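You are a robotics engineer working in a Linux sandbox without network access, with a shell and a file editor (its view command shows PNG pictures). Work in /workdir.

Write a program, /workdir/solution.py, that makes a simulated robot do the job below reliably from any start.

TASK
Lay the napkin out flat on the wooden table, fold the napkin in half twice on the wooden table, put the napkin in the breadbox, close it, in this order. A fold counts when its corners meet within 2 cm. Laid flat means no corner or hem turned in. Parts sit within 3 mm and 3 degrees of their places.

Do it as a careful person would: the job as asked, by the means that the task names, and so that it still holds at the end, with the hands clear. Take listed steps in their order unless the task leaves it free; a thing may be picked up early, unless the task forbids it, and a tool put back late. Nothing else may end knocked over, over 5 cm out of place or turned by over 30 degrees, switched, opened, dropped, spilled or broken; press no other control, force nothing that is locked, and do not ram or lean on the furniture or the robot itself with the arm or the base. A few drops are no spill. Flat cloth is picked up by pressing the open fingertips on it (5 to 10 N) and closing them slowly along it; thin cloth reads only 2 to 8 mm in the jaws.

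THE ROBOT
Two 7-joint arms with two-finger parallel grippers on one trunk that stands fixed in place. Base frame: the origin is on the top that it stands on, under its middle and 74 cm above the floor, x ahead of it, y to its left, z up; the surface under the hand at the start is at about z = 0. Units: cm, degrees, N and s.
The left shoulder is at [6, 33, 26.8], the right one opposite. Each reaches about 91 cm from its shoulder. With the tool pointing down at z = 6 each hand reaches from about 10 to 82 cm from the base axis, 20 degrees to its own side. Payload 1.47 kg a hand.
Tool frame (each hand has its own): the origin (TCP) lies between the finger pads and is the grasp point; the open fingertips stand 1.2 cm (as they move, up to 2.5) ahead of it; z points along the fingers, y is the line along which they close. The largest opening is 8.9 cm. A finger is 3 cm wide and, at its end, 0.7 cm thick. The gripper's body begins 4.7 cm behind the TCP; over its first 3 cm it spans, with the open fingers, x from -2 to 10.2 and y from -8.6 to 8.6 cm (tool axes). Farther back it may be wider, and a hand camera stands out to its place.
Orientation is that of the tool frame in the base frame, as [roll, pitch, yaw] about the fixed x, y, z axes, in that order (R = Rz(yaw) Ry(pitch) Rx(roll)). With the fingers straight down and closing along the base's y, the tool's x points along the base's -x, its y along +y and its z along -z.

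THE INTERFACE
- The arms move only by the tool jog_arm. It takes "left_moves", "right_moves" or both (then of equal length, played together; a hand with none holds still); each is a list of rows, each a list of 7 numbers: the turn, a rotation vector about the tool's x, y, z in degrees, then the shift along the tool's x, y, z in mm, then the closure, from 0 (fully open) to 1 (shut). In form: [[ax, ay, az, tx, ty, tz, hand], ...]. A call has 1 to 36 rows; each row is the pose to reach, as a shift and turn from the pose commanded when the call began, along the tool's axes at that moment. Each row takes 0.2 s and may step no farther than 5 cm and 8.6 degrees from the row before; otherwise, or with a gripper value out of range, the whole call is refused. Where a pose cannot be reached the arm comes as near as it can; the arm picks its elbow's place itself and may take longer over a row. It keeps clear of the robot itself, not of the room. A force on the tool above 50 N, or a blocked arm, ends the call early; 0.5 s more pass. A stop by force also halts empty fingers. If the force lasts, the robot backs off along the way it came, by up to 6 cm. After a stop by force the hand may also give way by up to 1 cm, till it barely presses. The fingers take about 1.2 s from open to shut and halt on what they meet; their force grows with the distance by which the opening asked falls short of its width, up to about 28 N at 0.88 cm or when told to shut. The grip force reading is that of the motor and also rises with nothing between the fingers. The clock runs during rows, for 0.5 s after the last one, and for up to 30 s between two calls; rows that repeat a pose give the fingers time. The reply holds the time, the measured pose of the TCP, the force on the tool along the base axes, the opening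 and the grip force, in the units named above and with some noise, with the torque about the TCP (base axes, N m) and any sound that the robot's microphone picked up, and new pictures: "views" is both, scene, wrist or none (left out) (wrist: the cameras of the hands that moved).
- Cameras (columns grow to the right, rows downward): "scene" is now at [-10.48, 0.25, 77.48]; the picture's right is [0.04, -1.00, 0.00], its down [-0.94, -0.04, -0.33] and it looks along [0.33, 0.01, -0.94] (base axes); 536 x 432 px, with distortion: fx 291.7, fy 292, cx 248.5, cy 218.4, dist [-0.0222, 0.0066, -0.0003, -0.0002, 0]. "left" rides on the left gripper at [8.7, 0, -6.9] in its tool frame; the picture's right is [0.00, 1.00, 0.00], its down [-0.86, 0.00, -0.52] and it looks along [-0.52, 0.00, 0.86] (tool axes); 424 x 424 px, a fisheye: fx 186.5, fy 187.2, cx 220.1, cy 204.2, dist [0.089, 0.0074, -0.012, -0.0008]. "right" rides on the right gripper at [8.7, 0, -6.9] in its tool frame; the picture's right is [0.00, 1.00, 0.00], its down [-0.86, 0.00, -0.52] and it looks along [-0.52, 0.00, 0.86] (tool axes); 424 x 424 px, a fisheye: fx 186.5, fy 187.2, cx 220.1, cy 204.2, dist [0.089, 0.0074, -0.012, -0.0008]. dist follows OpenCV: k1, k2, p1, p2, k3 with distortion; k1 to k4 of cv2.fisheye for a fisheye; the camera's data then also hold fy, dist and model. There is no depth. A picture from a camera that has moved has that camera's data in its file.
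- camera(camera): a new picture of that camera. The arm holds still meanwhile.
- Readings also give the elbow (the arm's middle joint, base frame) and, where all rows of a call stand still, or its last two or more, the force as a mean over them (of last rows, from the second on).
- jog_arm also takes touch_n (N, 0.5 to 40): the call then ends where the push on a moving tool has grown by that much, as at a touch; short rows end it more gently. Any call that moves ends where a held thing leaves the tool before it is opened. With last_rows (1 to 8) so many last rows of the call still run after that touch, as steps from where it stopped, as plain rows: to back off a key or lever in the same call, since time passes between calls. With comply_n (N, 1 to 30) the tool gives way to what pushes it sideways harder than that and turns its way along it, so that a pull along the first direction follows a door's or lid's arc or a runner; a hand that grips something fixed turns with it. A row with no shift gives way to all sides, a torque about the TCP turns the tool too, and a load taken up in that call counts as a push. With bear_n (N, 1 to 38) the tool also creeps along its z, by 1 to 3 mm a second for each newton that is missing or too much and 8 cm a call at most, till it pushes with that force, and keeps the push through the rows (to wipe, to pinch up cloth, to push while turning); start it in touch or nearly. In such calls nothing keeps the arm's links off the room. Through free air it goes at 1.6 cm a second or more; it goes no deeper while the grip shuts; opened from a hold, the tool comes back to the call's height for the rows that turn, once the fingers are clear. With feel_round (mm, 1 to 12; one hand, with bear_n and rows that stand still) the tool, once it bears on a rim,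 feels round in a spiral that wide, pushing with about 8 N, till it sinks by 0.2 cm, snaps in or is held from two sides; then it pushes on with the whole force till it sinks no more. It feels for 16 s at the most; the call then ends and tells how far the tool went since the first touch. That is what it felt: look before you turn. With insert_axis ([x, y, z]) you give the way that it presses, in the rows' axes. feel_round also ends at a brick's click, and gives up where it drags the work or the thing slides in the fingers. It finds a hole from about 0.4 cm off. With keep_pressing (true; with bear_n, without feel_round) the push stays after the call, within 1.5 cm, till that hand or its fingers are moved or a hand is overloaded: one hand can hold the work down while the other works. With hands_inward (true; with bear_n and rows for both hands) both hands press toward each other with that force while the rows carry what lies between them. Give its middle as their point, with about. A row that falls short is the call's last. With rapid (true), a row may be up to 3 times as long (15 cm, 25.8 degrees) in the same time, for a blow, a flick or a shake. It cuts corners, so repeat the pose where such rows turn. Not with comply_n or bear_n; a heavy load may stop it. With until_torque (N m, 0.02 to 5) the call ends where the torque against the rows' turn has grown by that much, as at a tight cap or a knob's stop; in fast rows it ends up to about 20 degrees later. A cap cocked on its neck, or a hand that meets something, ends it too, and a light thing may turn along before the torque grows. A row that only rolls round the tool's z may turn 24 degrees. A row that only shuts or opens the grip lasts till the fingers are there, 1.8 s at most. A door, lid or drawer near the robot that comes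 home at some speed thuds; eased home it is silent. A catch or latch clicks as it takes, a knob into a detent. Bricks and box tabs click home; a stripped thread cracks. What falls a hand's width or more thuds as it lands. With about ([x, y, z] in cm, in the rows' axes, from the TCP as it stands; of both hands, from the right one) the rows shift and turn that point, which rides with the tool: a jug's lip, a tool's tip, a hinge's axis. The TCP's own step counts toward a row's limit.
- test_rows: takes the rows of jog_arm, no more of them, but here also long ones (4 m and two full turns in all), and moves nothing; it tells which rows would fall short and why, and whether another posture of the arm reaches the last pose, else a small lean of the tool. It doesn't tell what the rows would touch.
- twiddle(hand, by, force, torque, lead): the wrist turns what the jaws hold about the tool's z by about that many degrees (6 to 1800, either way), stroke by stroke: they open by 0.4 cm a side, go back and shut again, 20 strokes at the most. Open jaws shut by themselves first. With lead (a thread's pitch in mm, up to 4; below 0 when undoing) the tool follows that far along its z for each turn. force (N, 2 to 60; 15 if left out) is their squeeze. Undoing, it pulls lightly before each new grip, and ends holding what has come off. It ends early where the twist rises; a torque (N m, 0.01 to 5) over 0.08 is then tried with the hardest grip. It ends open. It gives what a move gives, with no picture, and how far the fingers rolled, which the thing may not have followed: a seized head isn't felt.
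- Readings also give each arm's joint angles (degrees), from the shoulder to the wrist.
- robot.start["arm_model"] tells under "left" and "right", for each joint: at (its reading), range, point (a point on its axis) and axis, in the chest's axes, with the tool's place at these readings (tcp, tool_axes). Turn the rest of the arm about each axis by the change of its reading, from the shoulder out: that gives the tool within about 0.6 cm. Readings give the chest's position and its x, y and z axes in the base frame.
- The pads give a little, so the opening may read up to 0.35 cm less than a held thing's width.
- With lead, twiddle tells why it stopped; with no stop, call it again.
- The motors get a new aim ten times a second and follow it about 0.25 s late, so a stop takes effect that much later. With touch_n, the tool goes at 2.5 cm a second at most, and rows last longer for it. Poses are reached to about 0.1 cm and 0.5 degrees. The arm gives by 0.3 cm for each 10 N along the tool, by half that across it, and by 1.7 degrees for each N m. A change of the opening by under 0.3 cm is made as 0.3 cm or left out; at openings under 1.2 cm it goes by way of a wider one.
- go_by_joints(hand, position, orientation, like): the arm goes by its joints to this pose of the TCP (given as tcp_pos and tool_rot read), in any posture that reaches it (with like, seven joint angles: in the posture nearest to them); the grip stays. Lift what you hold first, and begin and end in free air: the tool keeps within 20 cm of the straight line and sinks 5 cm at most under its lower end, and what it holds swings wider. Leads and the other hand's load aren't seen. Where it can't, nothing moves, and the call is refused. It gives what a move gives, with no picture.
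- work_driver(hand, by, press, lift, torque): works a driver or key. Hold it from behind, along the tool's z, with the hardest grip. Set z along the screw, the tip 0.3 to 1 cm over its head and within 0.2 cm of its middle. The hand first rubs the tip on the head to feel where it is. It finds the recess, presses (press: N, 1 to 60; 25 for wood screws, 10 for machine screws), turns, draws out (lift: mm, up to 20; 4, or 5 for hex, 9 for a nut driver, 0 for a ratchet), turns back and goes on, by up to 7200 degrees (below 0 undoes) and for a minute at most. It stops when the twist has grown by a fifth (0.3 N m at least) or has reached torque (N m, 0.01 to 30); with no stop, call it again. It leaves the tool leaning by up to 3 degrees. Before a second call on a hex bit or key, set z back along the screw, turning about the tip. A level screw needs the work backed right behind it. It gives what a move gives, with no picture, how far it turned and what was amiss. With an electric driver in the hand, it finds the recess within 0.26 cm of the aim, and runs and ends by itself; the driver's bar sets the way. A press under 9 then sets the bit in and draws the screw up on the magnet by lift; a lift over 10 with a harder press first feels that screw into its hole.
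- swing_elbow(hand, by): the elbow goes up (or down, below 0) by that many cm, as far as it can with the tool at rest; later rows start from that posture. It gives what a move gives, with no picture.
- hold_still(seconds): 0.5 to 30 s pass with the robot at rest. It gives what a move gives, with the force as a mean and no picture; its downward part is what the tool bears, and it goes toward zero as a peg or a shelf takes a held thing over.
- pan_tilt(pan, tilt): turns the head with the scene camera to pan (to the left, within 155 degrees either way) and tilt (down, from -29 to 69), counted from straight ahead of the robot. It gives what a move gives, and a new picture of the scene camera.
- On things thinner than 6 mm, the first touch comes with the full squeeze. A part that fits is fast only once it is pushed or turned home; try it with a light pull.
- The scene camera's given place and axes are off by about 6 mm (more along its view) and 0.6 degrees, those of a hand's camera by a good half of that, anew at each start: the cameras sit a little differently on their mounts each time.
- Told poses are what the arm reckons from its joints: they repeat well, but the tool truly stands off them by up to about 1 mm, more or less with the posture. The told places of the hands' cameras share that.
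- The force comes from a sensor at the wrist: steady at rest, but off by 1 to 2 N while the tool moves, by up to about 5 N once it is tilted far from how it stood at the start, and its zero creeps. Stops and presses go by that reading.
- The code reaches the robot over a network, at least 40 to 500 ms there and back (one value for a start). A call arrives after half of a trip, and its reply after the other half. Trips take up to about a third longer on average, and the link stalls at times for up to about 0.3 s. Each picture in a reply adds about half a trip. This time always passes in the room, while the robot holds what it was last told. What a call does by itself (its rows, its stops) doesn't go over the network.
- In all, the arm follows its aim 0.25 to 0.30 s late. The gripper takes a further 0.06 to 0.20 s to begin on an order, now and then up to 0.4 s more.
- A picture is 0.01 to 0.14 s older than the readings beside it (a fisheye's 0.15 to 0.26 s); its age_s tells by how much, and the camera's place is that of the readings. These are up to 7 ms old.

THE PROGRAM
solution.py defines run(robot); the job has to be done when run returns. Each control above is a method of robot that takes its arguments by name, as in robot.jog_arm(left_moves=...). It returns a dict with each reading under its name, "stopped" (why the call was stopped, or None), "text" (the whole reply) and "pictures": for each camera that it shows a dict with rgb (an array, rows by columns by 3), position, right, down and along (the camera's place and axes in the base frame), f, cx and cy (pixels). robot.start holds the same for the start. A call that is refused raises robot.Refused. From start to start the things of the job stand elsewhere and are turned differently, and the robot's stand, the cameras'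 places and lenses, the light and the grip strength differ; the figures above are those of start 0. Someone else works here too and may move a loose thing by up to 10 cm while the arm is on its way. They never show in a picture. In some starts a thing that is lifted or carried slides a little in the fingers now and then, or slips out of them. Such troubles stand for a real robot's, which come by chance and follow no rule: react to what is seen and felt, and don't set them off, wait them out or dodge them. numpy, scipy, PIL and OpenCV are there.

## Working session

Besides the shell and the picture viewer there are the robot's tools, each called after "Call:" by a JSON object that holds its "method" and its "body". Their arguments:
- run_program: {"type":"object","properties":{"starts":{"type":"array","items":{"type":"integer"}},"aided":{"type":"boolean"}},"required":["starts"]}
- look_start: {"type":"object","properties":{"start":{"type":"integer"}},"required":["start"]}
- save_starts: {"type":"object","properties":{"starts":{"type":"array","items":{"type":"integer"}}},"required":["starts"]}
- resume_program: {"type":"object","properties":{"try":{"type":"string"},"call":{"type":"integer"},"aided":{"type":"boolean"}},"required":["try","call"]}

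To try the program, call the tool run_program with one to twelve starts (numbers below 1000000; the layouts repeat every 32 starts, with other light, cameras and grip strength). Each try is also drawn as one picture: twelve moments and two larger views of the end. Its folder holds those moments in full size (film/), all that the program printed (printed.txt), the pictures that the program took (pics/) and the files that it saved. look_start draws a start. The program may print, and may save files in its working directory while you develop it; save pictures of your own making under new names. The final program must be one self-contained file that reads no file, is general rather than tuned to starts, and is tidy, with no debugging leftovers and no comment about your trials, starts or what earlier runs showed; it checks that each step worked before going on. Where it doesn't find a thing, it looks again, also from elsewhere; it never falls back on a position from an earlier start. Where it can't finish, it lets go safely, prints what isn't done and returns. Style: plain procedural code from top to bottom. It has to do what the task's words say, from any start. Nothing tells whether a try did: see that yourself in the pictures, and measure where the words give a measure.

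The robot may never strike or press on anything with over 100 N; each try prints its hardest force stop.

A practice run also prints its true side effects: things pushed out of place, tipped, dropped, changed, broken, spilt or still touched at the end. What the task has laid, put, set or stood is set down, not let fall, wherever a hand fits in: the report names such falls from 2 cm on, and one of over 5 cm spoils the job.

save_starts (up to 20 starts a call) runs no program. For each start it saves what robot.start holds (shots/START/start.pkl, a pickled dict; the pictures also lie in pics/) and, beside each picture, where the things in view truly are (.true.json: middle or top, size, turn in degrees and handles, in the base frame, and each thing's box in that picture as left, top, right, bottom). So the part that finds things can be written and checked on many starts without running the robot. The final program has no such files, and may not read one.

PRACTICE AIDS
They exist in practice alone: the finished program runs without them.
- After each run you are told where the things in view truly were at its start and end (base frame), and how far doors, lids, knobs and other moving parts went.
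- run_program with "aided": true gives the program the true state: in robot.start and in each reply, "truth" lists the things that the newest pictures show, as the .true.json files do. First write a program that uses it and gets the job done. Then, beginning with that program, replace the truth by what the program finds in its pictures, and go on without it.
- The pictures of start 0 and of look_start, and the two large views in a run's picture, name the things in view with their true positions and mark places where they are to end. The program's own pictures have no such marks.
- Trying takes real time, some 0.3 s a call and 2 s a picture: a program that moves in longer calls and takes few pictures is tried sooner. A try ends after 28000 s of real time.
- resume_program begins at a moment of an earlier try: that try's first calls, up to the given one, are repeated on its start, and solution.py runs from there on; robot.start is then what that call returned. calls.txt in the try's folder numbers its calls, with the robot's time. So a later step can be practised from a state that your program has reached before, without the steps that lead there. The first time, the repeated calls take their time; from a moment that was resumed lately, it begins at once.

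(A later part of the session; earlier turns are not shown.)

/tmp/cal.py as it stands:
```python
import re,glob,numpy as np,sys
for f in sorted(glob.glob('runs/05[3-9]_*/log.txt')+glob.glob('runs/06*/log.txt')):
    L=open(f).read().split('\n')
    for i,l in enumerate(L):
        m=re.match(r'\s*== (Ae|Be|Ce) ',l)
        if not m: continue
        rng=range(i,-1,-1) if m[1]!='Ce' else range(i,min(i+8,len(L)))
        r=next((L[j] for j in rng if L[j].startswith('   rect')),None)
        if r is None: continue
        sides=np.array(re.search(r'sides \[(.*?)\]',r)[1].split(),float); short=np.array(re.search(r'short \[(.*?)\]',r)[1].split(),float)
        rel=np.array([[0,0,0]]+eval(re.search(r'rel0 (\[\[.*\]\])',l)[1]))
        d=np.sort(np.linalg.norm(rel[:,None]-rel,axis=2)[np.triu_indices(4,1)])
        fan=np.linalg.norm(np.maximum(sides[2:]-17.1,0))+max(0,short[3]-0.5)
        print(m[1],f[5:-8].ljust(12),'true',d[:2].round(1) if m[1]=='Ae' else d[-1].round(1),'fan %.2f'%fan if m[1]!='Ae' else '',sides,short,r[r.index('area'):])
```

Call:
{"method": "run_program", "body": {"starts": [0,8,14,15,16,18,21,22,33,39,13,56], "aided": true}}

```text
start 0: the program ran to its end; ended at 552 s after 251 calls; force stops 0; side effects: none; picture: runs/058_start0/film.png
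truly, at the start (base frame, cm): napkin middle [7.6, 58.5, 1.8], its own corners [[5.6, 62.8, 0.1], [13.8, 66.0, 1.2], [14.9, 55.0, 0.4], [-1.5, 51.3, 0.1]], 27% lying open; wooden table top [15.3, 16.0, 0.0], turned -90.0 degrees; breadbox inside top [38.3, -14.0, 0.6], turned 90.0 degrees; breadbox lid middle [39.3, 58.0, 2.1], turned 90.0 degrees; breadbox middle [38.3, -14.0, 2.5], turned 90.0 degrees
truly, at the end (base frame, cm): napkin middle [42.2, 15.6, 0.3], its own corners [[50.6, 9.4, 1.3], [50.7, 8.9, 1.1], [50.4, 6.4, 0.1], [47.8, 5.1, 0.1]], 27% lying open; wooden table top [15.3, 16.0, 0.0], turned -90.0 degrees; breadbox inside top [38.3, -14.0, 0.6], turned 90.0 degrees; breadbox lid middle [39.3, 66.9, 2.1], turned 90.0 degrees; breadbox middle [38.3, -14.0, 2.5], turned 90.0 degrees
Stopped, because the napkin would not lie flat. Not done: laying the napkin flat, the first fold, the second fold, putting it in the breadbox, closing the breadbox.

start 8: the program ran to its end; ended at 454 s after 200 calls; force stops 0; side effects: none; picture: runs/058_start8/film.png
truly, at the start (base frame, cm): napkin middle [15.6, 60.9, 1.7], its own corners [[13.1, 63.4, 0.1], [19.9, 69.5, 0.8], [25.3, 55.9, 0.1], [6.4, 52.1, 0.1]], 29% lying open; wooden table top [20.3, 21.0, 0.0], turned -90.0 degrees; breadbox inside top [43.3, -9.0, 0.6], turned 90.0 degrees; breadbox lid middle [44.3, 63.0, 2.1], turned 90.0 degrees; breadbox middle [43.3, -9.0, 2.5], turned 90.0 degrees
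truly, at the end (base frame, cm): napkin middle [39.0, 18.3, 0.8], its own corners [[36.4, 29.2, 0.1], [60.7, 19.2, -0.1], [51.8, 17.7, 1.3], [23.5, 8.4, 0.1]], 41% lying open; wooden table top [20.3, 21.0, 0.0], turned -90.0 degrees; breadbox inside top [43.3, -9.0, 0.6], turned 90.0 degrees; breadbox lid middle [44.3, 63.0, 2.1], turned 90.0 degrees; breadbox middle [43.3, -9.0, 2.5], turned 90.0 degrees
Stopped, because the napkin would not lie flat. Not done: laying the napkin flat, the first fold, the second fold, putting it in the breadbox, closing the breadbox.

start 14: the program ran to its end; ended at 464 s after 220 calls; force stops 0; side effects: none; picture: runs/058_start14/film.png
truly, at the start (base frame, cm): napkin middle [10.2, 51.8, 2.0], its own corners [[5.7, 55.5, 0.1], [15.2, 59.0, 0.6], [15.6, 43.3, 0.1], [2.4, 44.3, 0.1]], 21% lying open; wooden table top [15.3, 11.0, 0.0], turned -90.0 degrees; breadbox inside top [38.3, -19.0, 0.6], turned 90.0 degrees; breadbox lid middle [39.3, 53.0, 2.1], turned 90.0 degrees; breadbox middle [38.3, -19.0, 2.5], turned 90.0 degrees
truly, at the end (base frame, cm): napkin middle [35.2, 35.1, 0.2], its own corners [[50.6, 52.7, 0.1], [52.9, 19.2, 0.1], [23.0, 22.3, 0.1], [22.7, 46.6, 0.1]], 92% lying open; wooden table top [15.3, 11.0, 0.0], turned -90.0 degrees; breadbox inside top [38.3, -19.0, 0.6], turned 90.0 degrees; breadbox lid middle [39.3, 66.8, 2.1], turned 90.0 degrees
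Stopped, because the napkin would not lie flat. Not done: laying the napkin flat, the first fold, the second fold, putting it in the breadbox, closing the breadbox.

start 15: the program ran to its end; ended at 504 s after 246 calls; force stops 0; side effects: none; picture: runs/058_start15/film.png
truly, at the start (base frame, cm): napkin middle [10.2, 57.0, 1.8], its own corners [[6.9, 60.3, 0.1], [15.3, 65.3, 1.0], [20.1, 52.5, 0.1], [3.6, 47.0, 0.1]], 24% lying open; wooden table top [15.3, 16.0, 0.0], turned -90.0 degrees; breadbox inside top [38.3, -14.0, 0.6], turned 90.0 degrees; breadbox lid middle [39.3, 58.0, 2.1], turned 90.0 degrees; breadbox middle [38.3, -14.0, 2.5], turned 90.0 degrees
truly, at the end (base frame, cm): wooden table top [15.3, 16.0, 0.0], turned -90.0 degrees; breadbox lid middle [38.2, -13.9, 6.5], turned 90.0 degrees; breadbox middle [38.3, -13.9, 2.5], turned 90.0 degrees

start 16: the program ran to its end; ended at 512 s after 229 calls; force stops 0; side effects: none; picture: runs/058_start16/film.png
truly, at the start (base frame, cm): napkin middle [7.5, 61.0, 2.0], its own corners [[4.6, 64.9, 0.1], [14.2, 67.1, 0.9], [21.3, 54.9, 0.1], [-0.9, 55.6, 0.1]], 26% lying open; wooden table top [15.3, 21.0, 0.0], turned -90.0 degrees; breadbox inside top [38.3, -9.0, 0.6], turned 90.0 degrees; breadbox lid middle [39.3, 63.0, 2.1], turned 90.0 degrees; breadbox middle [38.3, -9.0, 2.5], turned 90.0 degrees
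truly, at the end (base frame, cm): napkin middle [26.0, 31.9, 0.4], its own corners [[35.8, 15.1, 0.5], [31.4, 47.8, 0.3], [28.8, 48.6, 0.3], [30.6, 20.6, 1.6]], 43% lying open; wooden table top [15.3, 21.0, 0.0], turned -90.0 degrees; breadbox inside top [38.3, -9.0, 0.6], turned 90.0 degrees; breadbox lid middle [39.3, 66.5, 2.1], turned 90.0 degrees; breadbox middle [38.3, -9.0, 2.5], turned 90.0 degrees
Stopped, because the napkin would not lie flat. Not done: laying the napkin flat, the first fold, the second fold, putting it in the breadbox, closing the breadbox.

start 18: the program ran to its end; ended at 548 s after 280 calls; force stops 0; side effects: none; picture: runs/058_start18/film.png
truly, at the start (base frame, cm): napkin middle [18.7, 63.4, 1.8], its own corners [[16.2, 66.3, 0.1], [23.5, 71.9, 0.6], [27.0, 60.1, 0.1], [12.8, 53.8, 0.1]], 20% lying open; wooden table top [20.3, 21.0, 0.0], turned -90.0 degrees; breadbox inside top [43.3, -9.0, 0.6], turned 90.0 degrees; breadbox lid middle [45.9, 60.3, 2.1], turned 90.0 degrees; breadbox middle [43.3, -9.0, 2.5], turned 90.0 degrees
truly, at the end (base frame, cm): napkin middle [41.5, 26.6, 0.1], its own corners [[59.9, 10.6, 0.1], [57.3, 44.6, 0.7], [26.8, 41.0, 0.1], [26.2, 8.4, 0.1]], 98% lying open; wooden table top [20.3, 21.0, 0.0], turned -90.0 degrees; breadbox inside top [43.3, -9.0, 0.6], turned 90.0 degrees; breadbox lid middle [45.9, 60.3, 2.1], turned 90.0 degrees; breadbox middle [43.3, -9.0, 2.5], turned 90.0 degrees
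Stopped, because the napkin would not lie flat. Not done: laying the napkin flat, the first fold, the second fold, putting it in the breadbox, closing the breadbox.

start 21: the program ran to its end; ended at 470 s after 207 calls; force stops 0; side effects: none; picture: runs/058_start21/film.png
truly, at the start (base frame, cm): napkin middle [7.3, 54.8, 2.0], its own corners [[5.6, 57.8, 0.1], [13.1, 62.3, 0.9], [15.1, 47.9, 0.1], [-5.1, 48.2, 0.1]], 31% lying open; wooden table top [15.3, 11.0, 0.0], turned -90.0 degrees; breadbox inside top [38.3, -19.0, 0.6], turned 90.0 degrees; breadbox lid middle [39.3, 53.0, 2.1], turned 90.0 degrees; breadbox middle [38.3, -19.0, 2.5], turned 90.0 degrees
truly, at the end (base frame, cm): napkin middle [27.9, 8.3, 0.9], its own corners [[30.9, 0.3, 0.1], [38.7, 16.9, 2.5], [44.4, 13.6, 0.1], [28.3, 1.7, 0.1]], 32% lying open; wooden table top [15.3, 11.0, 0.0], turned -90.0 degrees; breadbox inside top [38.3, -19.0, 0.6], turned 90.0 degrees; breadbox lid middle [39.3, 66.7, 2.1], turned 90.0 degrees; breadbox middle [38.3, -19.0, 2.5], turned 90.0 degrees
Stopped, because the napkin would not lie flat. Not done: laying the napkin flat, the first fold, the second fold, putting it in the breadbox, closing the breadbox.

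start 22: the program ran to its end; ended at 527 s after 263 calls; force stops 0; side effects: none; picture: runs/058_start22/film.png
truly, at the start (base frame, cm): napkin middle [18.7, 63.4, 1.8], its own corners [[16.2, 66.3, 0.1], [23.5, 71.9, 0.6], [27.0, 60.1, 0.1], [12.8, 53.8, 0.1]], 20% lying open; wooden table top [20.3, 21.0, 0.0], turned -90.0 degrees; breadbox inside top [43.3, -9.0, 0.6], turned 90.0 degrees; breadbox lid middle [46.3, 63.5, 2.1], turned 2.0 degrees; breadbox middle [43.3, -9.0, 2.5], turned 90.0 degrees
truly, at the end (base frame, cm): wooden table top [20.3, 21.0, 0.0], turned -90.0 degrees; breadbox lid middle [43.3, -8.7, 6.5], turned 0.0 degrees; breadbox middle [43.3, -8.9, 2.5], turned 90.0 degrees

start 33: the program ran to its end; ended at 480 s after 233 calls; force stops 0; side effects: none; picture: runs/058_start33/film.png
truly, at the start (base frame, cm): napkin middle [13.9, 54.2, 1.9], its own corners [[11.4, 57.4, 0.1], [19.8, 62.3, 1.0], [26.4, 51.9, 0.1], [7.9, 45.8, 0.1]], 25% lying open; wooden table top [20.3, 16.0, 0.0], turned -90.0 degrees; breadbox inside top [43.3, -14.0, 0.6], turned 90.0 degrees; breadbox lid middle [46.6, 62.4, 2.1], turned 98.0 degrees; breadbox middle [43.3, -14.0, 2.5], turned 90.0 degrees
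truly, at the end (base frame, cm): napkin middle [41.1, 25.4, 0.1], its own corners [[59.2, 8.9, 0.1], [56.2, 42.1, 0.1], [25.1, 41.1, 0.3], [25.6, 8.7, 0.6]], 98% lying open; wooden table top [20.3, 16.0, 0.0], turned -90.0 degrees; breadbox inside top [43.3, -14.0, 0.6], turned 90.0 degrees; breadbox lid middle [46.6, 62.4, 2.1], turned 98.0 degrees; breadbox middle [43.3, -14.0, 2.5], turned 90.0 degrees
Stopped, because the napkin would not lie flat. Not done: laying the napkin flat, the first fold, the second fold, putting it in the breadbox, closing the breadbox.

start 39: the program ran to its end; ended at 541 s after 283 calls; force stops 0; side effects: none; picture: runs/058_start39/film.png
truly, at the start (base frame, cm): napkin middle [13.2, 55.5, 2.0], its own corners [[10.0, 58.5, 0.1], [17.7, 64.1, 0.6], [24.0, 53.2, 0.1], [2.6, 47.1, 0.1]], 27% lying open; wooden table top [20.3, 16.0, 0.0], turned -90.0 degrees; breadbox inside top [43.3, -14.0, 0.6], turned 90.0 degrees; breadbox lid middle [45.2, 66.3, 2.1], turned -89.0 degrees; breadbox middle [43.3, -14.0, 2.5], turned 90.0 degrees
truly, at the end (base frame, cm): wooden table top [20.3, 16.0, 0.0], turned -90.0 degrees; breadbox lid middle [43.3, -14.0, 6.5], turned -90.0 degrees; breadbox middle [43.3, -14.1, 2.5], turned 90.0 degrees

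start 13: the program ran to its end; ended at 429 s after 206 calls; force stops 0; side effects: none; picture: runs/058_start13/film.png
truly, at the start (base frame, cm): napkin middle [14.5, 60.0, 2.0], its own corners [[11.3, 63.0, 0.1], [18.8, 68.9, 0.1], [21.8, 60.1, 0.1], [8.9, 51.7, 0.1]], 22% lying open; wooden table top [20.3, 16.0, 0.0], turned -90.0 degrees; breadbox inside top [43.3, -14.0, 0.6], turned 90.0 degrees; breadbox lid middle [44.3, 58.0, 2.1], turned 90.0 degrees; breadbox middle [43.3, -14.0, 2.5], turned 90.0 degrees
truly, at the end (base frame, cm): napkin middle [52.2, 25.0, 0.9], its own corners [[59.7, 7.5, 0.1], [43.6, 18.1, 0.1], [52.4, 45.0, 0.5], [46.0, 34.3, 0.1]], 38% lying open; wooden table top [20.3, 16.0, 0.0], turned -90.0 degrees; breadbox inside top [43.3, -14.0, 0.6], turned 90.0 degrees; breadbox lid middle [44.3, 58.0, 2.1], turned 90.0 degrees; breadbox middle [43.3, -14.0, 2.5], turned 90.0 degrees
Stopped, because the napkin would not lie flat. Not done: laying the napkin flat, the first fold, the second fold, putting it in the breadbox, closing the breadbox.

start 56: the program ran to its end; ended at 454 s after 235 calls; force stops 0; side effects: none; picture: runs/058_start56/film.png
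truly, at the start (base frame, cm): napkin middle [15.5, 63.2, 1.9], its own corners [[12.5, 66.2, 0.1], [19.7, 70.9, 1.8], [24.3, 60.9, 0.1], [6.8, 54.2, 0.1]], 23% lying open; wooden table top [20.3, 16.0, 0.0], turned -90.0 degrees; breadbox inside top [43.3, -14.0, 0.6], turned 90.0 degrees; breadbox lid middle [44.3, 58.0, 2.1], turned 90.0 degrees; breadbox middle [43.3, -14.0, 2.5], turned 90.0 degrees
truly, at the end (base frame, cm): wooden table top [20.3, 16.0, 0.0], turned -90.0 degrees; breadbox lid middle [43.2, -13.8, 6.5], turned 90.0 degrees; breadbox middle [43.3, -13.9, 2.5], turned 90.0 degrees
```

```bash
cd /workdir; for f in runs/058_*/log.txt; do echo -n "$f: "; awk '/^\[u[0-9]/{getline n; if (match(n,/\]\] [0-9.]+/)) o=substr(n,RSTART+3,RLENGTH-3)} /^->/{printf "%s(%s) ", substr($2,1,2), o} /^DONE/{printf "|D%s| ", $2} /TROUBLE/{printf "T "} /CLOSED/{printf "CLOSED"} END{print ""}' $f; tail -1 $f; done; python /tmp/cal.py | grep 058 | sort -s -k1,1; for d in runs/058_*; do echo $d; grep -E "== (misses|true pinched|Be|Cp|Ch|Cd|Ce)|root|TROUBLE|seat|STOPPED" $d/log.txt | cut -c1-190; done
```

```text
runs/058_start0/log.txt: dr(0.27) lo(0.32) dr(0.28) dr(0.25) sp(0.4) op(0.88) op(0.89) sq(0.96) |D1| |D2| |D0| T 
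[end] call=251 t=552.1 real=2118
runs/058_start13/log.txt: dr(0.22) lo(0.37) dr(0.64) sp(0.34) sp(0.64) op(0.87) op(0.92) sp(0.86) T dr(0.29) sp(0.32) T 
[end] call=206 t=429.2 real=1974
runs/058_start14/log.txt: dr(0.21) dr(0.21) lo(0.46) T dr(0.32) sp(0.34) sp(0.58) sp(0.66) sp(0.87) op(0.87) op(0.96) T 
[end] call=220 t=464.4 real=2015
runs/058_start15/log.txt: dr(0.24) sp(0.46) sp(0.73) op(0.92) sq(0.99) |D1| |D2| |D3| |D4| CLOSED
[end] call=246 t=504.2 real=1924
runs/058_start16/log.txt: dr(0.26) lo(0.41) sp(0.48) op(0.96) |D1| |D2| |D0| dr(0.31) sp(0.3) sp(0.44) T 
[end] call=229 t=511.7 real=1968
runs/058_start18/log.txt: dr(0.2) sp(0.34) sp(0.77) op(0.93) op(0.93) op(0.94) sq(0.96) op(0.91) op(0.93) op(0.98) op(1.0) T 
[end] call=280 t=548.2 real=1914
runs/058_start21/log.txt: dr(0.31) sp(0.35) T dr(0.28) sp(0.35) sp(0.7) op(0.87) |D1| |D2| |D0| dr(0.27) T 
[end] call=207 t=470.4 real=1911
runs/058_start22/log.txt: dr(0.2) lo(0.36) dr(0.73) sp(0.56) op(0.96) op(0.88) |D1| |D2| |D3| |D4| T CLOSED
[end] call=263 t=527.0 real=2135
runs/058_start33/log.txt: dr(0.25) sp(0.35) sp(0.85) |D1| |D0| sp(0.49) dr(0.47) sp(0.34) op(0.9) op(0.94) op(0.95) T 
[end] call=233 t=479.6 real=1901
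runs/058_start39/log.txt: dr(0.27) lo(0.41) sp(0.56) sq(0.95) sq(0.95) op(0.96) sq(0.96) |D1| |D2| |D3| |D4| CLOSED
[end] call=283 t=540.8 real=1919
runs/058_start56/log.txt: dr(0.23) sp(0.38) sp(0.68) op(0.89) sq(0.96) |D1| |D2| |D3| |D4| CLOSED
[end] call=235 t=453.9 real=1806
runs/058_start8/log.txt: dr(0.29) sp(0.43) dr(0.7) lo(0.56) sp(0.65) sp(0.88) sp(0.92) T sp(0.47) sp(0.7) op(0.91) T T 
[end] call=200 t=453.4 real=1904
Ae 058_start0   true [0.8 1.7]  [17.  34.1 17.  34.6] [1.2 0.4 0.  0.5] area 582 dent 0.8
Ae 058_start15  true [0.6 1.5]  [16.9 33.5 17.1 34. ] [0.5 0.1 0.6 0.5] area 571 dent 0.7
Ae 058_start16  true [1.4 1.7]  [17.1 33.8 16.9 34.6] [0.9 0.3 0.3 0.4] area 582 dent 0.6
Ae 058_start21  true [2.  2.1]  [16.7 34.3 17.1 35.2] [0.8 0.5 0.3 1.1] area 581 dent 1.0
Ae 058_start22  true [0.6 1. ]  [17.  33.6 17.2 34.2] [0.7 0.3 0.4 0.4] area 576 dent 0.8
Ae 058_start33  true [0.5 1.1]  [15.7 34.1 17.2 34.5] [0.3 0.3 0.1 0.5] area 567 dent 0.5
Ae 058_start39  true [0.4 1.1]  [16.6 34.2 15.8 34.6] [ 0.7  0.9 -0.4  0.5] area 561 dent 0.6
Ae 058_start56  true [0.6 0.8]  [17.1 33.5 16.9 34. ] [ 0.5  0.3 -0.1  0.8] area 573 dent 0.6
Be 058_start0   true 5.3 fan 2.88 [17.7 17.7 17.7 19.3] [1.5 0.1 0.6 1.1] area 317 dent 1.9
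Be 058_start15  true 1.9 fan 1.22 [17.  17.  17.9 17.3] [ 0.6  1.  -0.1  0.9] area 295 dent 0.9
Be 058_start16  true 12.8 fan 4.71 [20.3 17.7 19.2 19.4] [ 1.3  1.2 -0.   2.1] area 353 dent 2.3
Be 058_start21  true 14.5 fan 1.14 [19.8 16.8 17.6 17.9] [ 1.8  0.3 -0.1  0.7] area 320 dent 2.0
Be 058_start22  true 3.4 fan 2.29 [17.2 16.8 18.4 17.6] [0.4 0.7 0.  1.4] area 304 dent 1.0
Be 058_start39  true 13.0 fan 1.21 [19.6 17.2 17.2 18. ] [1.9 0.  0.  0.8] area 318 dent 1.8
Be 058_start56  true 1.7 fan 0.30 [17.2 17.1 17.4 17.1] [0.2 0.4 0.2 0.2] area 295 dent 0.4
Ce 058_start15  true 2.2 fan 1.32 [17.8 17.  18.2 17.3] [0.2 0.1 0.1 0.7] area 307 dent 0.5
Ce 058_start22  true 2.3 fan 1.30 [17.7 17.2 18.2 17.8] [0.6 1.1 0.2 0.3] area 313 dent 0.8
Ce 058_start39  true 15.4 fan 1.73 [18.9 17.6 17.4 18.7] [ 1.   0.3 -0.1  0.6] area 326 dent 0.9
Ce 058_start56  true 3.0 fan 2.13 [16.9 18.  17.4 18.6] [0.3 0.2 0.7 1.1] area 310 dent 0.9
runs/058_start0
  == misses [ 0.27 -0.04]
  == true pinched left w 1.01 off +0.51 long 29.7 k +0.8 | right w 0.2 off -0.20 long 29.5 k +0.6 |
  == misses {'left': np.float64(-0.64), 'right': np.float64(0.12)}
  == true pinched w 0.28 0.48 off [-0.48  0.7 ] along [ 0.1 -1.4 -2.3 -2.8] across [-13.9 -13.   14.4  13. ]
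  == Be call 247 w 8.88 8.85 k0 [50.6  9.4  1.3] rel0 [[0.1, -0.5, -0.2], [-0.2, -3.0, -1.2], [-2.8, -4.3, -1.2]] top 1.8 max 5.3
   root 14.25
   TROUBLE: the napkin would not lie flat
runs/058_start13
   STOPPED: stopped in row 18 (left hand): the held thing left the tool; the commanded pose is now the measured one ('left', array([  47.,   38.,   35., -140.,   -0.,   -0.]), [4.72, 39.7, 5
   TROUBLE: the napkin was lost or a hand was stopped
   TROUBLE: the napkin would not lie flat
runs/058_start14
   STOPPED: stopped in row 4 (left hand): the held thing left the tool; the commanded pose is now the measured one ('left', array([ 47.,   9.,  10., -85.,   0.,  -0.]), [15.7, 27.5, 54.42], 
   TROUBLE: the napkin was lost or a hand was stopped
   TROUBLE: the napkin would not lie flat
runs/058_start15
  == misses [0.04 0.07]
  == true pinched left w 0.19 off -0.03 long 29.4 k +0.0 | right w 0.19 off +0.03 long 29.2 k -0.1 |
  == misses {'left': np.float64(-0.14), 'right': np.float64(-0.22)}
  == true pinched w 0.65 0.68 off [ 0.5  -0.14] along [-1.4 -2.4 -1.3 -1.5] across [ 14.1 -13.1 -14.1  13.8]
  == Be call 203 w 8.88 8.88 k0 [49.5  7.1  0.1] rel0 [[-0.2, -0.7, 0.1], [1.2, 0.1, 0.0], [1.1, 0.7, 0.0]] top 2.3 max 1.9
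   root 14.07
  == Cp call 214 w 0.97 0.35 k0 [49.4  6.9  0.1] rel0 [[-0.2, -0.8, 0.2], [1.2, 0.0, 0.0], [1.1, 0.6, 0.0]] top 2.8 max 1.9
  == Ch call 216 w 0.97 0.35 k0 [ 59.5 -21.1   1.9] rel0 [[0.7, -1.2, 2.8], [0.2, -0.1, 1.3], [0.2, -0.1, 1.0]] top 20.0 max 3.1
  == Cd call 218 w 0.97 0.35 k0 [ 47.9 -22.6   0.7] rel0 [[-2.1, -0.4, 0.4], [-0.8, 0.2, 0.2], [-0.9, 0.0, 0.1]] top 4.1 max 2.2
  == Ce call 225 w 8.88 8.88 k0 [ 47.8 -22.7   0.7] rel0 [[-2.1, -0.4, 0.4], [-0.8, 0.2, 0.2], [-0.9, 0.0, 0.1]] top 2.5 max 2.2
   seat [-0.14  0.22  0.1   0.71  0.28 -0.28]
runs/058_start16
  == misses [0.07 0.25]
  == true pinched left w 0.19 off -0.19 long 29.2 k -0.7 | right w 0.19 off +0.28 long 29.5 k -1.3 |
  == misses {'left': np.float64(0.02), 'right': np.float64(-0.16)}
  == true pinched w 0.25 1.08 off [ 0.73 -0.72] along [-1.4 -1.6 -1.3 -2.3] across [ 14.4  13.1 -14.5 -13. ]
  == Be call 169 w 8.87 8.87 k0 [51.5 13.3  0.1] rel0 [[3.8, 6.3, 0.1], [5.8, 9.4, 0.5], [-1.5, -1.1, 0.0]] top 2.2 max 12.8
   root 16.57
   TROUBLE: the napkin would not lie flat
runs/058_start18
   TROUBLE: the napkin would not lie flat
runs/058_start21
   STOPPED: stopped in row 36 (right hand): the held thing left the tool; the commanded pose is now the measured one ('left', array([ 37.,  40.,  32., -19.,   2.,  -3.]), [-4.29, 32.2, 54.71
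   TROUBLE: the napkin was lost or a hand was stopped
  == misses [0.49 0.07]
  == true pinched left w 0.2 off +0.52 long 29.4 k +1.0 | right w 0.2 off -0.17 long 29.2 k +0.9 |
  == misses {'left': np.float64(-0.11), 'right': np.float64(0.17)}
  == true pinched w 0.39 1.01 off [-1.03  0.83] along [-1.3 -2.5 -0.6 -2.3] across [-14.7 -13.1  14.8  12.7]
  == Be call 193 w 8.88 8.88 k0 [51.7  6.9  0.1] rel0 [[3.8, 8.3, 0.6], [3.3, 12.2, 0.0], [-1.6, -1.4, 0.0]] top 2.8 max 14.5
   root 15.89
   TROUBLE: the napkin would not lie flat
runs/058_start22
  == misses [0.12 0.12]
  == true pinched left w 0.2 off +0.15 long 29.3 k -0.3 | right w 0.2 off -0.04 long 29.6 k +0.0 |
  == misses {'left': np.float64(-0.25), 'right': np.float64(0.72)}
  == true pinched w 0.33 0.43 off [-0.34 -0.34] along [-2.5 -1.4 -1.2 -1.4] across [ 12.6 -13.3 -14.4  13.8]
  == Be call 196 w 8.88 8.84 k0 [55.  11.6  0.1] rel0 [[1.2, 1.2, 0.2], [2.8, 1.9, 0.0], [0.5, 0.8, 0.2]] top 1.9 max 3.4
   root 15.01
  == Cp call 208 w 0.26 0.36 k0 [55.  11.6  0.1] rel0 [[1.2, 1.2, 0.1], [2.8, 1.9, 0.0], [0.5, 0.8, 0.1]] top 2.7 max 3.4
  == Ch call 210 w 0.2 0.36 k0 [ 64.2 -16.7   3.2] rel0 [[1.0, 2.7, 1.4], [1.3, 0.4, -0.6], [0.1, 1.1, 1.0]] top 20.4 max 3.2
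  == Cd call 212 w 0.2 0.36 k0 [ 52.7 -17.3   0.7] rel0 [[-0.8, 1.0, 0.3], [0.9, -0.7, 0.1], [-1.0, -0.2, 0.2]] top 3.6 max 2.4
  == Ce call 219 w 7.95 8.88 k0 [ 52.7 -17.4   0.7] rel0 [[-0.8, 1.0, 0.2], [0.9, -0.6, 0.1], [-1.0, -0.1, 0.2]] top 2.7 max 2.3
   STOPPED: stopped in row 22 (left hand): the held thing left the tool; the commanded pose is now the measured one ('left', array([43., 15., 11., -0.,  0., -0.]), [10.8, 30.8, 56.1], [2.2, 
   TROUBLE: the napkin was lost or a hand was stopped
   seat [-0.02  0.32 -0.03  0.58  0.03 -0.17]
runs/058_start33
  == misses [ 0.24 -0.2 ]
  == true pinched left w 0.23 off +0.03 long 28.3 k +0.7 | right w 0.19 off -0.45 long 29.1 k +0.5 |
   TROUBLE: the napkin would not lie flat
runs/058_start39
  == misses [-0.17  0.22]
  == true pinched left w 0.48 off -0.52 long 28.6 k -0.5 | right w 0.21 off +0.23 long 29.1 k -1.1 |
  == misses {'left': np.float64(-0.1), 'right': np.float64(-0.14)}
  == true pinched w 0.33 1.17 off [ 0.5  -0.28] along [-1.9 -2.4 -2.3 -2.2] across [ 14.4 -13.4 -14.   13.4]
  == Be call 237 w 8.88 8.88 k0 [56.7  9.3  0.1] rel0 [[-1.5, -1.3, 0.0], [2.7, 8.5, 0.8], [2.7, 11.0, 0.0]] top 2.5 max 13.0
   root 15.2
  == Cp call 250 w 0.36 1.17 k0 [57.   8.6  0.1] rel0 [[-1.7, -1.2, 0.0], [3.2, 8.6, 0.6], [3.1, 11.2, 0.0]] top 2.5 max 13.3
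  == Ch call 252 w 0.33 1.17 k0 [ 65.6 -21.5   3.5] rel0 [[-0.2, -2.2, 2.1], [-2.1, 11.4, -3.6], [-3.7, 12.3, -3.7]] top 20.6 max 16.0
  == Cd call 254 w 0.33 1.17 k0 [ 52.2 -22.7   0.7] rel0 [[-1.9, -0.9, 0.0], [0.9, 12.4, 2.9], [2.2, 13.7, 2.8]] top 3.6 max 15.4
  == Ce call 261 w 7.08 8.88 k0 [ 52.2 -22.7   0.7] rel0 [[-1.9, -0.9, 0.0], [0.9, 12.4, 2.8], [2.2, 13.7, 2.8]] top 3.5 max 15.4
   seat [-0.02  0.03 -0.08  0.72  0.34 -0.66]
runs/058_start56
  == misses [ 0.12 -0.08]
  == true pinched left w 0.2 off +0.11 long 29.2 k +0.1 | right w 0.2 off -0.09 long 29.2 k +0.3 |
  == misses {'left': np.float64(-0.16), 'right': np.float64(-0.18)}
  == true pinched w 0.48 0.4 off [-0.03  0.34] along [-1.4 -1.5 -0.6 -1.4] across [-13.9 -14.   14.6  13.8]
  == Be call 188 w 8.84 8.88 k0 [55.6  8.5  1.1] rel0 [[0.5, -0.1, -0.7], [0.1, 0.7, -0.7], [-1.2, -0.4, -0.6]] top 1.7 max 1.7
   root 13.46
  == Cp call 201 w 0.64 0.33 k0 [55.1  8.1  1.1] rel0 [[0.9, 0.4, -0.6], [0.6, 1.2, -0.6], [-0.7, 0.1, -0.6]] top 3.0 max 1.7
  == Ch call 203 w 0.64 0.33 k0 [ 65.9 -22.    4.7] rel0 [[0.8, 2.0, -1.8], [-0.1, 4.0, -2.6], [-0.3, 3.7, -2.7]] top 19.7 max 4.8
  == Cd call 205 w 0.64 0.33 k0 [ 50.5 -22.4   1.2] rel0 [[1.7, 1.4, 0.1], [1.7, 2.6, 0.0], [1.8, 2.3, 0.1]] top 4.1 max 3.1
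  == Ce call 212 w 8.88 8.84 k0 [ 50.6 -22.3   1.2] rel0 [[1.7, 1.4, 0.1], [1.7, 2.5, 0.0], [1.8, 2.3, 0.1]] top 3.2 max 3.0
   seat [-0.06  0.29  0.1   0.59 -0.23 -0.46]
runs/058_start8
   TROUBLE: the napkin was lost or a hand was stopped
   STOPPED: stopped in row 17 (right hand): the held thing left the tool; the commanded pose is now the measured one ('left', array([  45.,   35.,   32., -130.,    1.,   -0.]), [2.71, 37.2, 
   TROUBLE: the napkin was lost or a hand was stopped
   TROUBLE: the napkin would not lie flat
```

```bash
cd /workdir; for d in runs/058_* runs/057_start{39,56} runs/055_start0 runs/056_start0; do if grep -q "== Bp" $d/log.txt; then echo $d; grep -E "== (Ae|Bp|Bh|Bd|Be)" $d/log.txt | cut -c1-190; fi; done; ls runs/058_start16 | head -60
```

```text
runs/058_start0
  == Ae call 216 w 8.88 8.85 k0 [52.9 34.8  1.4] rel0 [[0.7, -1.5, -0.1], [-17.5, -30.4, -1.2], [-16.9, -29.9, -0.9]] top 1.4 max 35.1
  == Bp call 235 w 0.28 0.48 k0 [51.  32.7  1.5] rel0 [[0.8, -1.5, -0.2], [-12.6, -25.5, -1.3], [-11.4, -24.5, -1.1]] top 3.2 max 28.5
  == Bh call 237 w 0.28 0.28 k0 [63.  11.   3.4] rel0 [[-2.4, -1.4, -1.0], [-2.8, -3.8, -1.2], [-3.8, -4.6, 0.6]] top 19.8 max 6.0
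  == Bd call 239 w 0.28 0.31 k0 [50.6  9.4  1.3] rel0 [[0.0, -0.6, -0.3], [-0.2, -3.0, -1.2], [-2.8, -4.3, -1.2]] top 3.9 max 5.3
  == Be call 247 w 8.88 8.85 k0 [50.6  9.4  1.3] rel0 [[0.1, -0.5, -0.2], [-0.2, -3.0, -1.2], [-2.8, -4.3, -1.2]] top 1.8 max 5.3
runs/058_start15
  == Ae call 174 w 8.83 8.88 k0 [34.9  4.2  0.5] rel0 [[19.2, 28.1, -0.4], [18.6, 29.5, -0.4], [0.3, 0.3, -0.4]] top 1.4 max 34.9
  == Bp call 192 w 0.65 0.68 k0 [37.5  7.   0.5] rel0 [[15.0, 22.8, -0.3], [14.5, 24.2, -0.4], [0.3, 0.2, -0.4]] top 3.1 max 28.2
  == Bh call 194 w 0.65 0.27 k0 [59.2  8.7  2.8] rel0 [[1.2, -1.0, 0.8], [0.5, 0.3, -0.7], [0.6, 0.7, -0.9]] top 19.9 max 2.5
  == Bd call 196 w 0.65 0.27 k0 [49.5  7.1  0.1] rel0 [[-0.2, -0.8, 0.2], [1.1, 0.1, 0.0], [1.1, 0.7, 0.0]] top 3.9 max 2.0
  == Be call 203 w 8.88 8.88 k0 [49.5  7.1  0.1] rel0 [[-0.2, -0.7, 0.1], [1.2, 0.1, 0.0], [1.1, 0.7, 0.0]] top 2.3 max 1.9
runs/058_start16
  == Ae call 139 w 8.83 8.87 k0 [32.8  6.7  0.1] rel0 [[0.8, 1.1, 0.0], [20.0, 29.3, 0.0], [20.3, 27.6, 0.0]] top 1.3 max 35.5
  == Bp call 158 w 0.25 1.08 k0 [35.6  9.5  0.1] rel0 [[0.9, 1.0, 0.0], [15.9, 24.2, 0.0], [15.9, 22.3, 0.0]] top 3.2 max 29.0
  == Bh call 160 w 0.25 1.05 k0 [59.8 14.5  2. ] rel0 [[-0.5, 6.1, -2.5], [-1.1, 8.5, -5.3], [-0.2, -0.7, 2.0]] top 19.7 max 11.8
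  == Bd call 162 w 0.25 0.93 k0 [51.5 13.3  0.1] rel0 [[3.8, 6.3, 0.1], [5.7, 9.5, 0.5], [-1.5, -1.0, 0.0]] top 3.8 max 12.7
  == Be call 169 w 8.87 8.87 k0 [51.5 13.3  0.1] rel0 [[3.8, 6.3, 0.1], [5.8, 9.4, 0.5], [-1.5, -1.1, 0.0]] top 2.2 max 12.8
runs/058_start21
  == Ae call 163 w 8.88 8.88 k0 [53.6 34.9  0.1] rel0 [[0.0, -2.0, 0.1], [-19.6, -29.9, 0.0], [-17.7, -29.4, 0.7]] top 1.3 max 35.8
  == Bp call 181 w 0.39 1.01 k0 [52.4 32.2  0.1] rel0 [[0.1, -2.0, 0.1], [-16.3, -24.6, 0.0], [-13.8, -23.7, 0.7]] top 3.5 max 29.5
  == Bh call 183 w 0.36 0.95 k0 [59.3  7.9  2.2] rel0 [[3.2, 6.2, -2.7], [1.5, 7.3, -3.7], [-0.9, -1.0, 1.1]] top 19.8 max 9.9
  == Bd call 185 w 0.39 0.95 k0 [51.7  6.9  0.1] rel0 [[3.8, 8.3, 0.6], [3.3, 12.2, 0.0], [-1.6, -1.4, 0.0]] top 3.9 max 14.5
  == Be call 193 w 8.88 8.88 k0 [51.7  6.9  0.1] rel0 [[3.8, 8.3, 0.6], [3.3, 12.2, 0.0], [-1.6, -1.4, 0.0]] top 2.8 max 14.5
runs/058_start22
  == Ae call 162 w 8.88 8.88 k0 [38.4  8.   0.5] rel0 [[18.8, 28.4, -0.3], [19.2, 29.3, -0.4], [0.3, 0.3, -0.4]] top 1.5 max 35.0
  == Bp call 184 w 0.33 0.43 k0 [42.5 11.5  0.4] rel0 [[13.1, 22.4, -0.2], [13.5, 23.5, -0.3], [-1.5, -0.4, -0.3]] top 3.3 max 28.2
  == Bh call 186 w 0.33 0.36 k0 [64.5 12.4  3.3] rel0 [[2.4, 2.1, 0.3], [2.4, 2.5, -2.7], [0.7, 1.2, -0.2]] top 19.9 max 4.4
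  == Bd call 188 w 0.33 0.36 k0 [55.  11.6  0.1] rel0 [[1.2, 1.2, 0.2], [2.8, 1.9, 0.0], [0.5, 0.8, 0.2]] top 3.7 max 3.4
  == Be call 196 w 8.88 8.84 k0 [55.  11.6  0.1] rel0 [[1.2, 1.2, 0.2], [2.8, 1.9, 0.0], [0.5, 0.8, 0.2]] top 1.9 max 3.4
runs/058_start39
  == Ae call 206 w 8.88 8.88 k0 [35.8  4.7  0.1] rel0 [[19.8, 28.4, 0.1], [19.9, 28.8, 0.0], [0.9, 0.7, 0.0]] top 2.2 max 35.0
  == Bp call 225 w 0.33 1.17 k0 [38.7  7.4  0.1] rel0 [[15.3, 23.3, 0.1], [15.5, 23.8, 0.0], [0.8, 0.7, 0.0]] top 3.1 max 28.4
  == Bh call 227 w 0.33 1.11 k0 [64.3 11.   2.2] rel0 [[1.1, -3.1, 1.5], [-3.1, 6.3, -2.6], [-3.9, 7.6, -2.6]] top 19.9 max 12.5
  == Bd call 229 w 0.33 1.17 k0 [56.7  9.3  0.1] rel0 [[-1.5, -1.3, 0.0], [2.7, 8.6, 0.9], [2.7, 11.0, 0.0]] top 3.9 max 13.0
  == Be call 237 w 8.88 8.88 k0 [56.7  9.3  0.1] rel0 [[-1.5, -1.3, 0.0], [2.7, 8.5, 0.8], [2.7, 11.0, 0.0]] top 2.5 max 13.0
runs/058_start56
  == Ae call 157 w 8.88 8.84 k0 [56.7 32.3  0.7] rel0 [[0.1, 0.1, -0.6], [-19.9, -28.1, -0.6], [-19.1, -27.9, -0.6]] top 1.1 max 34.6
  == Bp call 176 w 0.48 0.4 k0 [54.7 30.5  0.8] rel0 [[0.2, 0.0, -0.7], [-16.0, -23.6, -0.7], [-14.9, -23.3, -0.7]] top 3.1 max 28.6
  == Bh call 178 w 0.44 0.29 k0 [67.1  8.2  2.9] rel0 [[-0.4, 0.4, -0.6], [-1.9, 1.4, -1.3], [-1.2, 0.5, 0.6]] top 19.8 max 2.7
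  == Bd call 180 w 0.23 0.29 k0 [55.7  8.5  1.1] rel0 [[0.4, -0.1, -0.7], [0.0, 0.7, -0.7], [-1.2, -0.5, -0.7]] top 3.9 max 1.7
  == Be call 188 w 8.84 8.88 k0 [55.6  8.5  1.1] rel0 [[0.5, -0.1, -0.7], [0.1, 0.7, -0.7], [-1.2, -0.4, -0.6]] top 1.7 max 1.7
runs/057_start39
  == Ae call 149 w 8.88 8.88 k0 [54.6 33.3  1. ] rel0 [[1.6, -1.0, -0.9], [-18.4, -29.5, -0.9], [-18.6, -27.9, -0.7]] top 2.1 max 34.8
  == Bp call 169 w 0.24 0.33 k0 [53.  31.1  0.8] rel0 [[1.4, -0.8, -0.7], [-13.7, -24.2, -0.7], [-13.5, -22.4, -0.6]] top 3.1 max 27.8
  == Bh call 171 w 0.24 0.33 k0 [67.1  9.3  3.7] rel0 [[-0.9, -0.6, -1.1], [-1.3, -0.6, -1.5], [-1.7, -0.6, 1.2]] top 20.1 max 2.7
  == Bd call 173 w 0.27 0.33 k0 [55.6  8.4  1. ] rel0 [[0.5, -0.7, -0.7], [0.5, -0.1, -0.9], [-1.5, -0.5, -0.8]] top 3.9 max 2.0
  == Be call 181 w 7.71 8.88 k0 [55.6  8.5  1. ] rel0 [[0.5, -0.8, -0.7], [0.6, -0.2, -0.9], [-1.4, -0.6, -0.8]] top 2.2 max 2.0
runs/057_start56
  == Ae call 221 w 8.88 8.88 k0 [55.7 33.3  0.2] rel0 [[0.7, -1.3, -0.1], [-18.6, -29.3, -0.1], [-19.3, -28.3, 0.3]] top 1.4 max 34.7
  == Bp call 241 w 0.23 0.44 k0 [53.8 31.5  0.1] rel0 [[0.8, -1.3, 0.0], [-14.0, -24.4, 0.0], [-14.6, -23.5, 0.5]] top 3.1 max 28.1
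  == Bh call 243 w 0.23 0.36 k0 [66.4  8.7  3.4] rel0 [[-0.2, -0.1, -0.4], [-0.3, 0.1, -1.6], [-1.7, 0.5, -0.4]] top 19.8 max 1.9
  == Bd call 245 w 0.23 0.44 k0 [55.7  7.6  0.3] rel0 [[0.1, -0.1, -0.2], [0.8, 0.4, -0.2], [-0.2, 0.8, -0.2]] top 3.6 max 1.1
  == Be call 253 w 7.76 8.88 k0 [55.7  7.6  0.4] rel0 [[0.1, -0.1, -0.2], [0.8, 0.4, -0.3], [-0.2, 0.8, -0.3]] top 2.3 max 1.1
runs/055_start0
  == Ae call 25 w 8.88 8.85 k0 [35.1  4.3  0.1] rel0 [[19.1, 28.5, 0.0], [19.4, 28.7, 0.0], [-0.1, 0.7, 0.1]] top 0.8 max 34.6
  == Bp call 46 w 0.28 0.67 k0 [37.5  7.   0.1] rel0 [[15.1, 23.5, 0.0], [15.4, 23.5, 0.0], [0.1, 0.9, 0.1]] top 3.0 max 28.1
  == Bh call 48 w 0.28 0.48 k0 [60.1  8.5  1.9] rel0 [[0.4, 0.0, 0.4], [0.8, 0.0, 0.3], [-1.2, 0.5, 1.0]] top 19.5 max 2.2
  == Bd call 50 w 0.28 0.53 k0 [52.1  8.4  0.1] rel0 [[-0.2, -0.4, 0.1], [0.1, -0.7, 0.1], [-1.1, 0.0, 0.0]] top 3.7 max 1.4
  == Be call 59 w 8.88 8.88 k0 [52.   8.4  0.1] rel0 [[-0.1, -0.4, 0.1], [0.0, -0.7, 0.1], [-1.1, 0.0, 0.0]] top 1.8 max 1.3
calls.txt
film
film.png
k004_mount.pkl
k005_mount.pkl
k007_zone.pkl
k010_zone.pkl
k014_u01.pkl
k027_lid.pkl
k037_u02.pkl
k060_u03.pkl
k079_u04.pkl
k098_u05.pkl
k101_c135.pkl
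k110_c135.pkl
k112_c45.pkl
k114_c-45.pkl
k116_c-135.pkl
k121_ridge.pkl
k122_ridge.pkl
k128_ridge.pkl
k129_ridge.pkl
k131_Ah.pkl
k133_Ad.pkl
k139_Aend.pkl
k151_ridge.pkl
k152_ridge.pkl
k157_ridge.pkl
k158_ridge.pkl
k160_Bh.pkl
k162_Bd.pkl
k169_Bend.pkl
k171_Bnear.pkl
k174_u06.pkl
k186_u07.pkl
k210_u08.pkl
log.txt
pics
printed.txt
solution.py
```

```bash
cd /workdir; cat dev/raw.py; python dev/raw.py /tmp/a.png 5 40,40,400,340 1.05 runs/058_start16/k{158_ridge,160_Bh,162_Bd,169_Bend,171_Bnear}.pkl runs/058_start21/k*{181_ridge,_Bh,_Bd,_Bend,_Bnear}.pkl runs/058_start39/k*{225_ridge,_Bh,_Bd,_Bend,_Bnear}.pkl runs/058_start56/k*{176_ridge,_Bh,_Bd,_Bend,_Bnear}.pkl
```

```text
exec(open('/workdir/dev/tools.py').read())
import sys
# raw.py out cols crop(x0,y0,x1,y1) scale files...
out,cols,crop,scale=sys.argv[1],int(sys.argv[2]),[int(a) for a in sys.argv[3].split(',')],float(sys.argv[4])
ims=[]
for f in sys.argv[5:]:
    d=pickle.load(open(f,'rb')); im=d['pic']['rgb'][crop[1]:crop[3],crop[0]:crop[2]]
    im=cv2.resize(im,None,fx=scale,fy=scale,interpolation=cv2.INTER_CUBIC)
    t=(d['truth'] or {}).get('napkin')
    if t:
        u,v,ok=project(d['pic'],t['own_corners'])
        for a,b in zip(u,v): cv2.circle(im,(int((a-crop[0])*scale),int((b-crop[1])*scale)),4,(0,0,255),1)
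    cv2.putText(im,f.split('/')[-2].split('_')[-1]+' '+f.split('/')[-1][:-4],(3,14),0,0.5,(0,255,255),1); ims.append(im)
save(out,grid(ims,cols))
```

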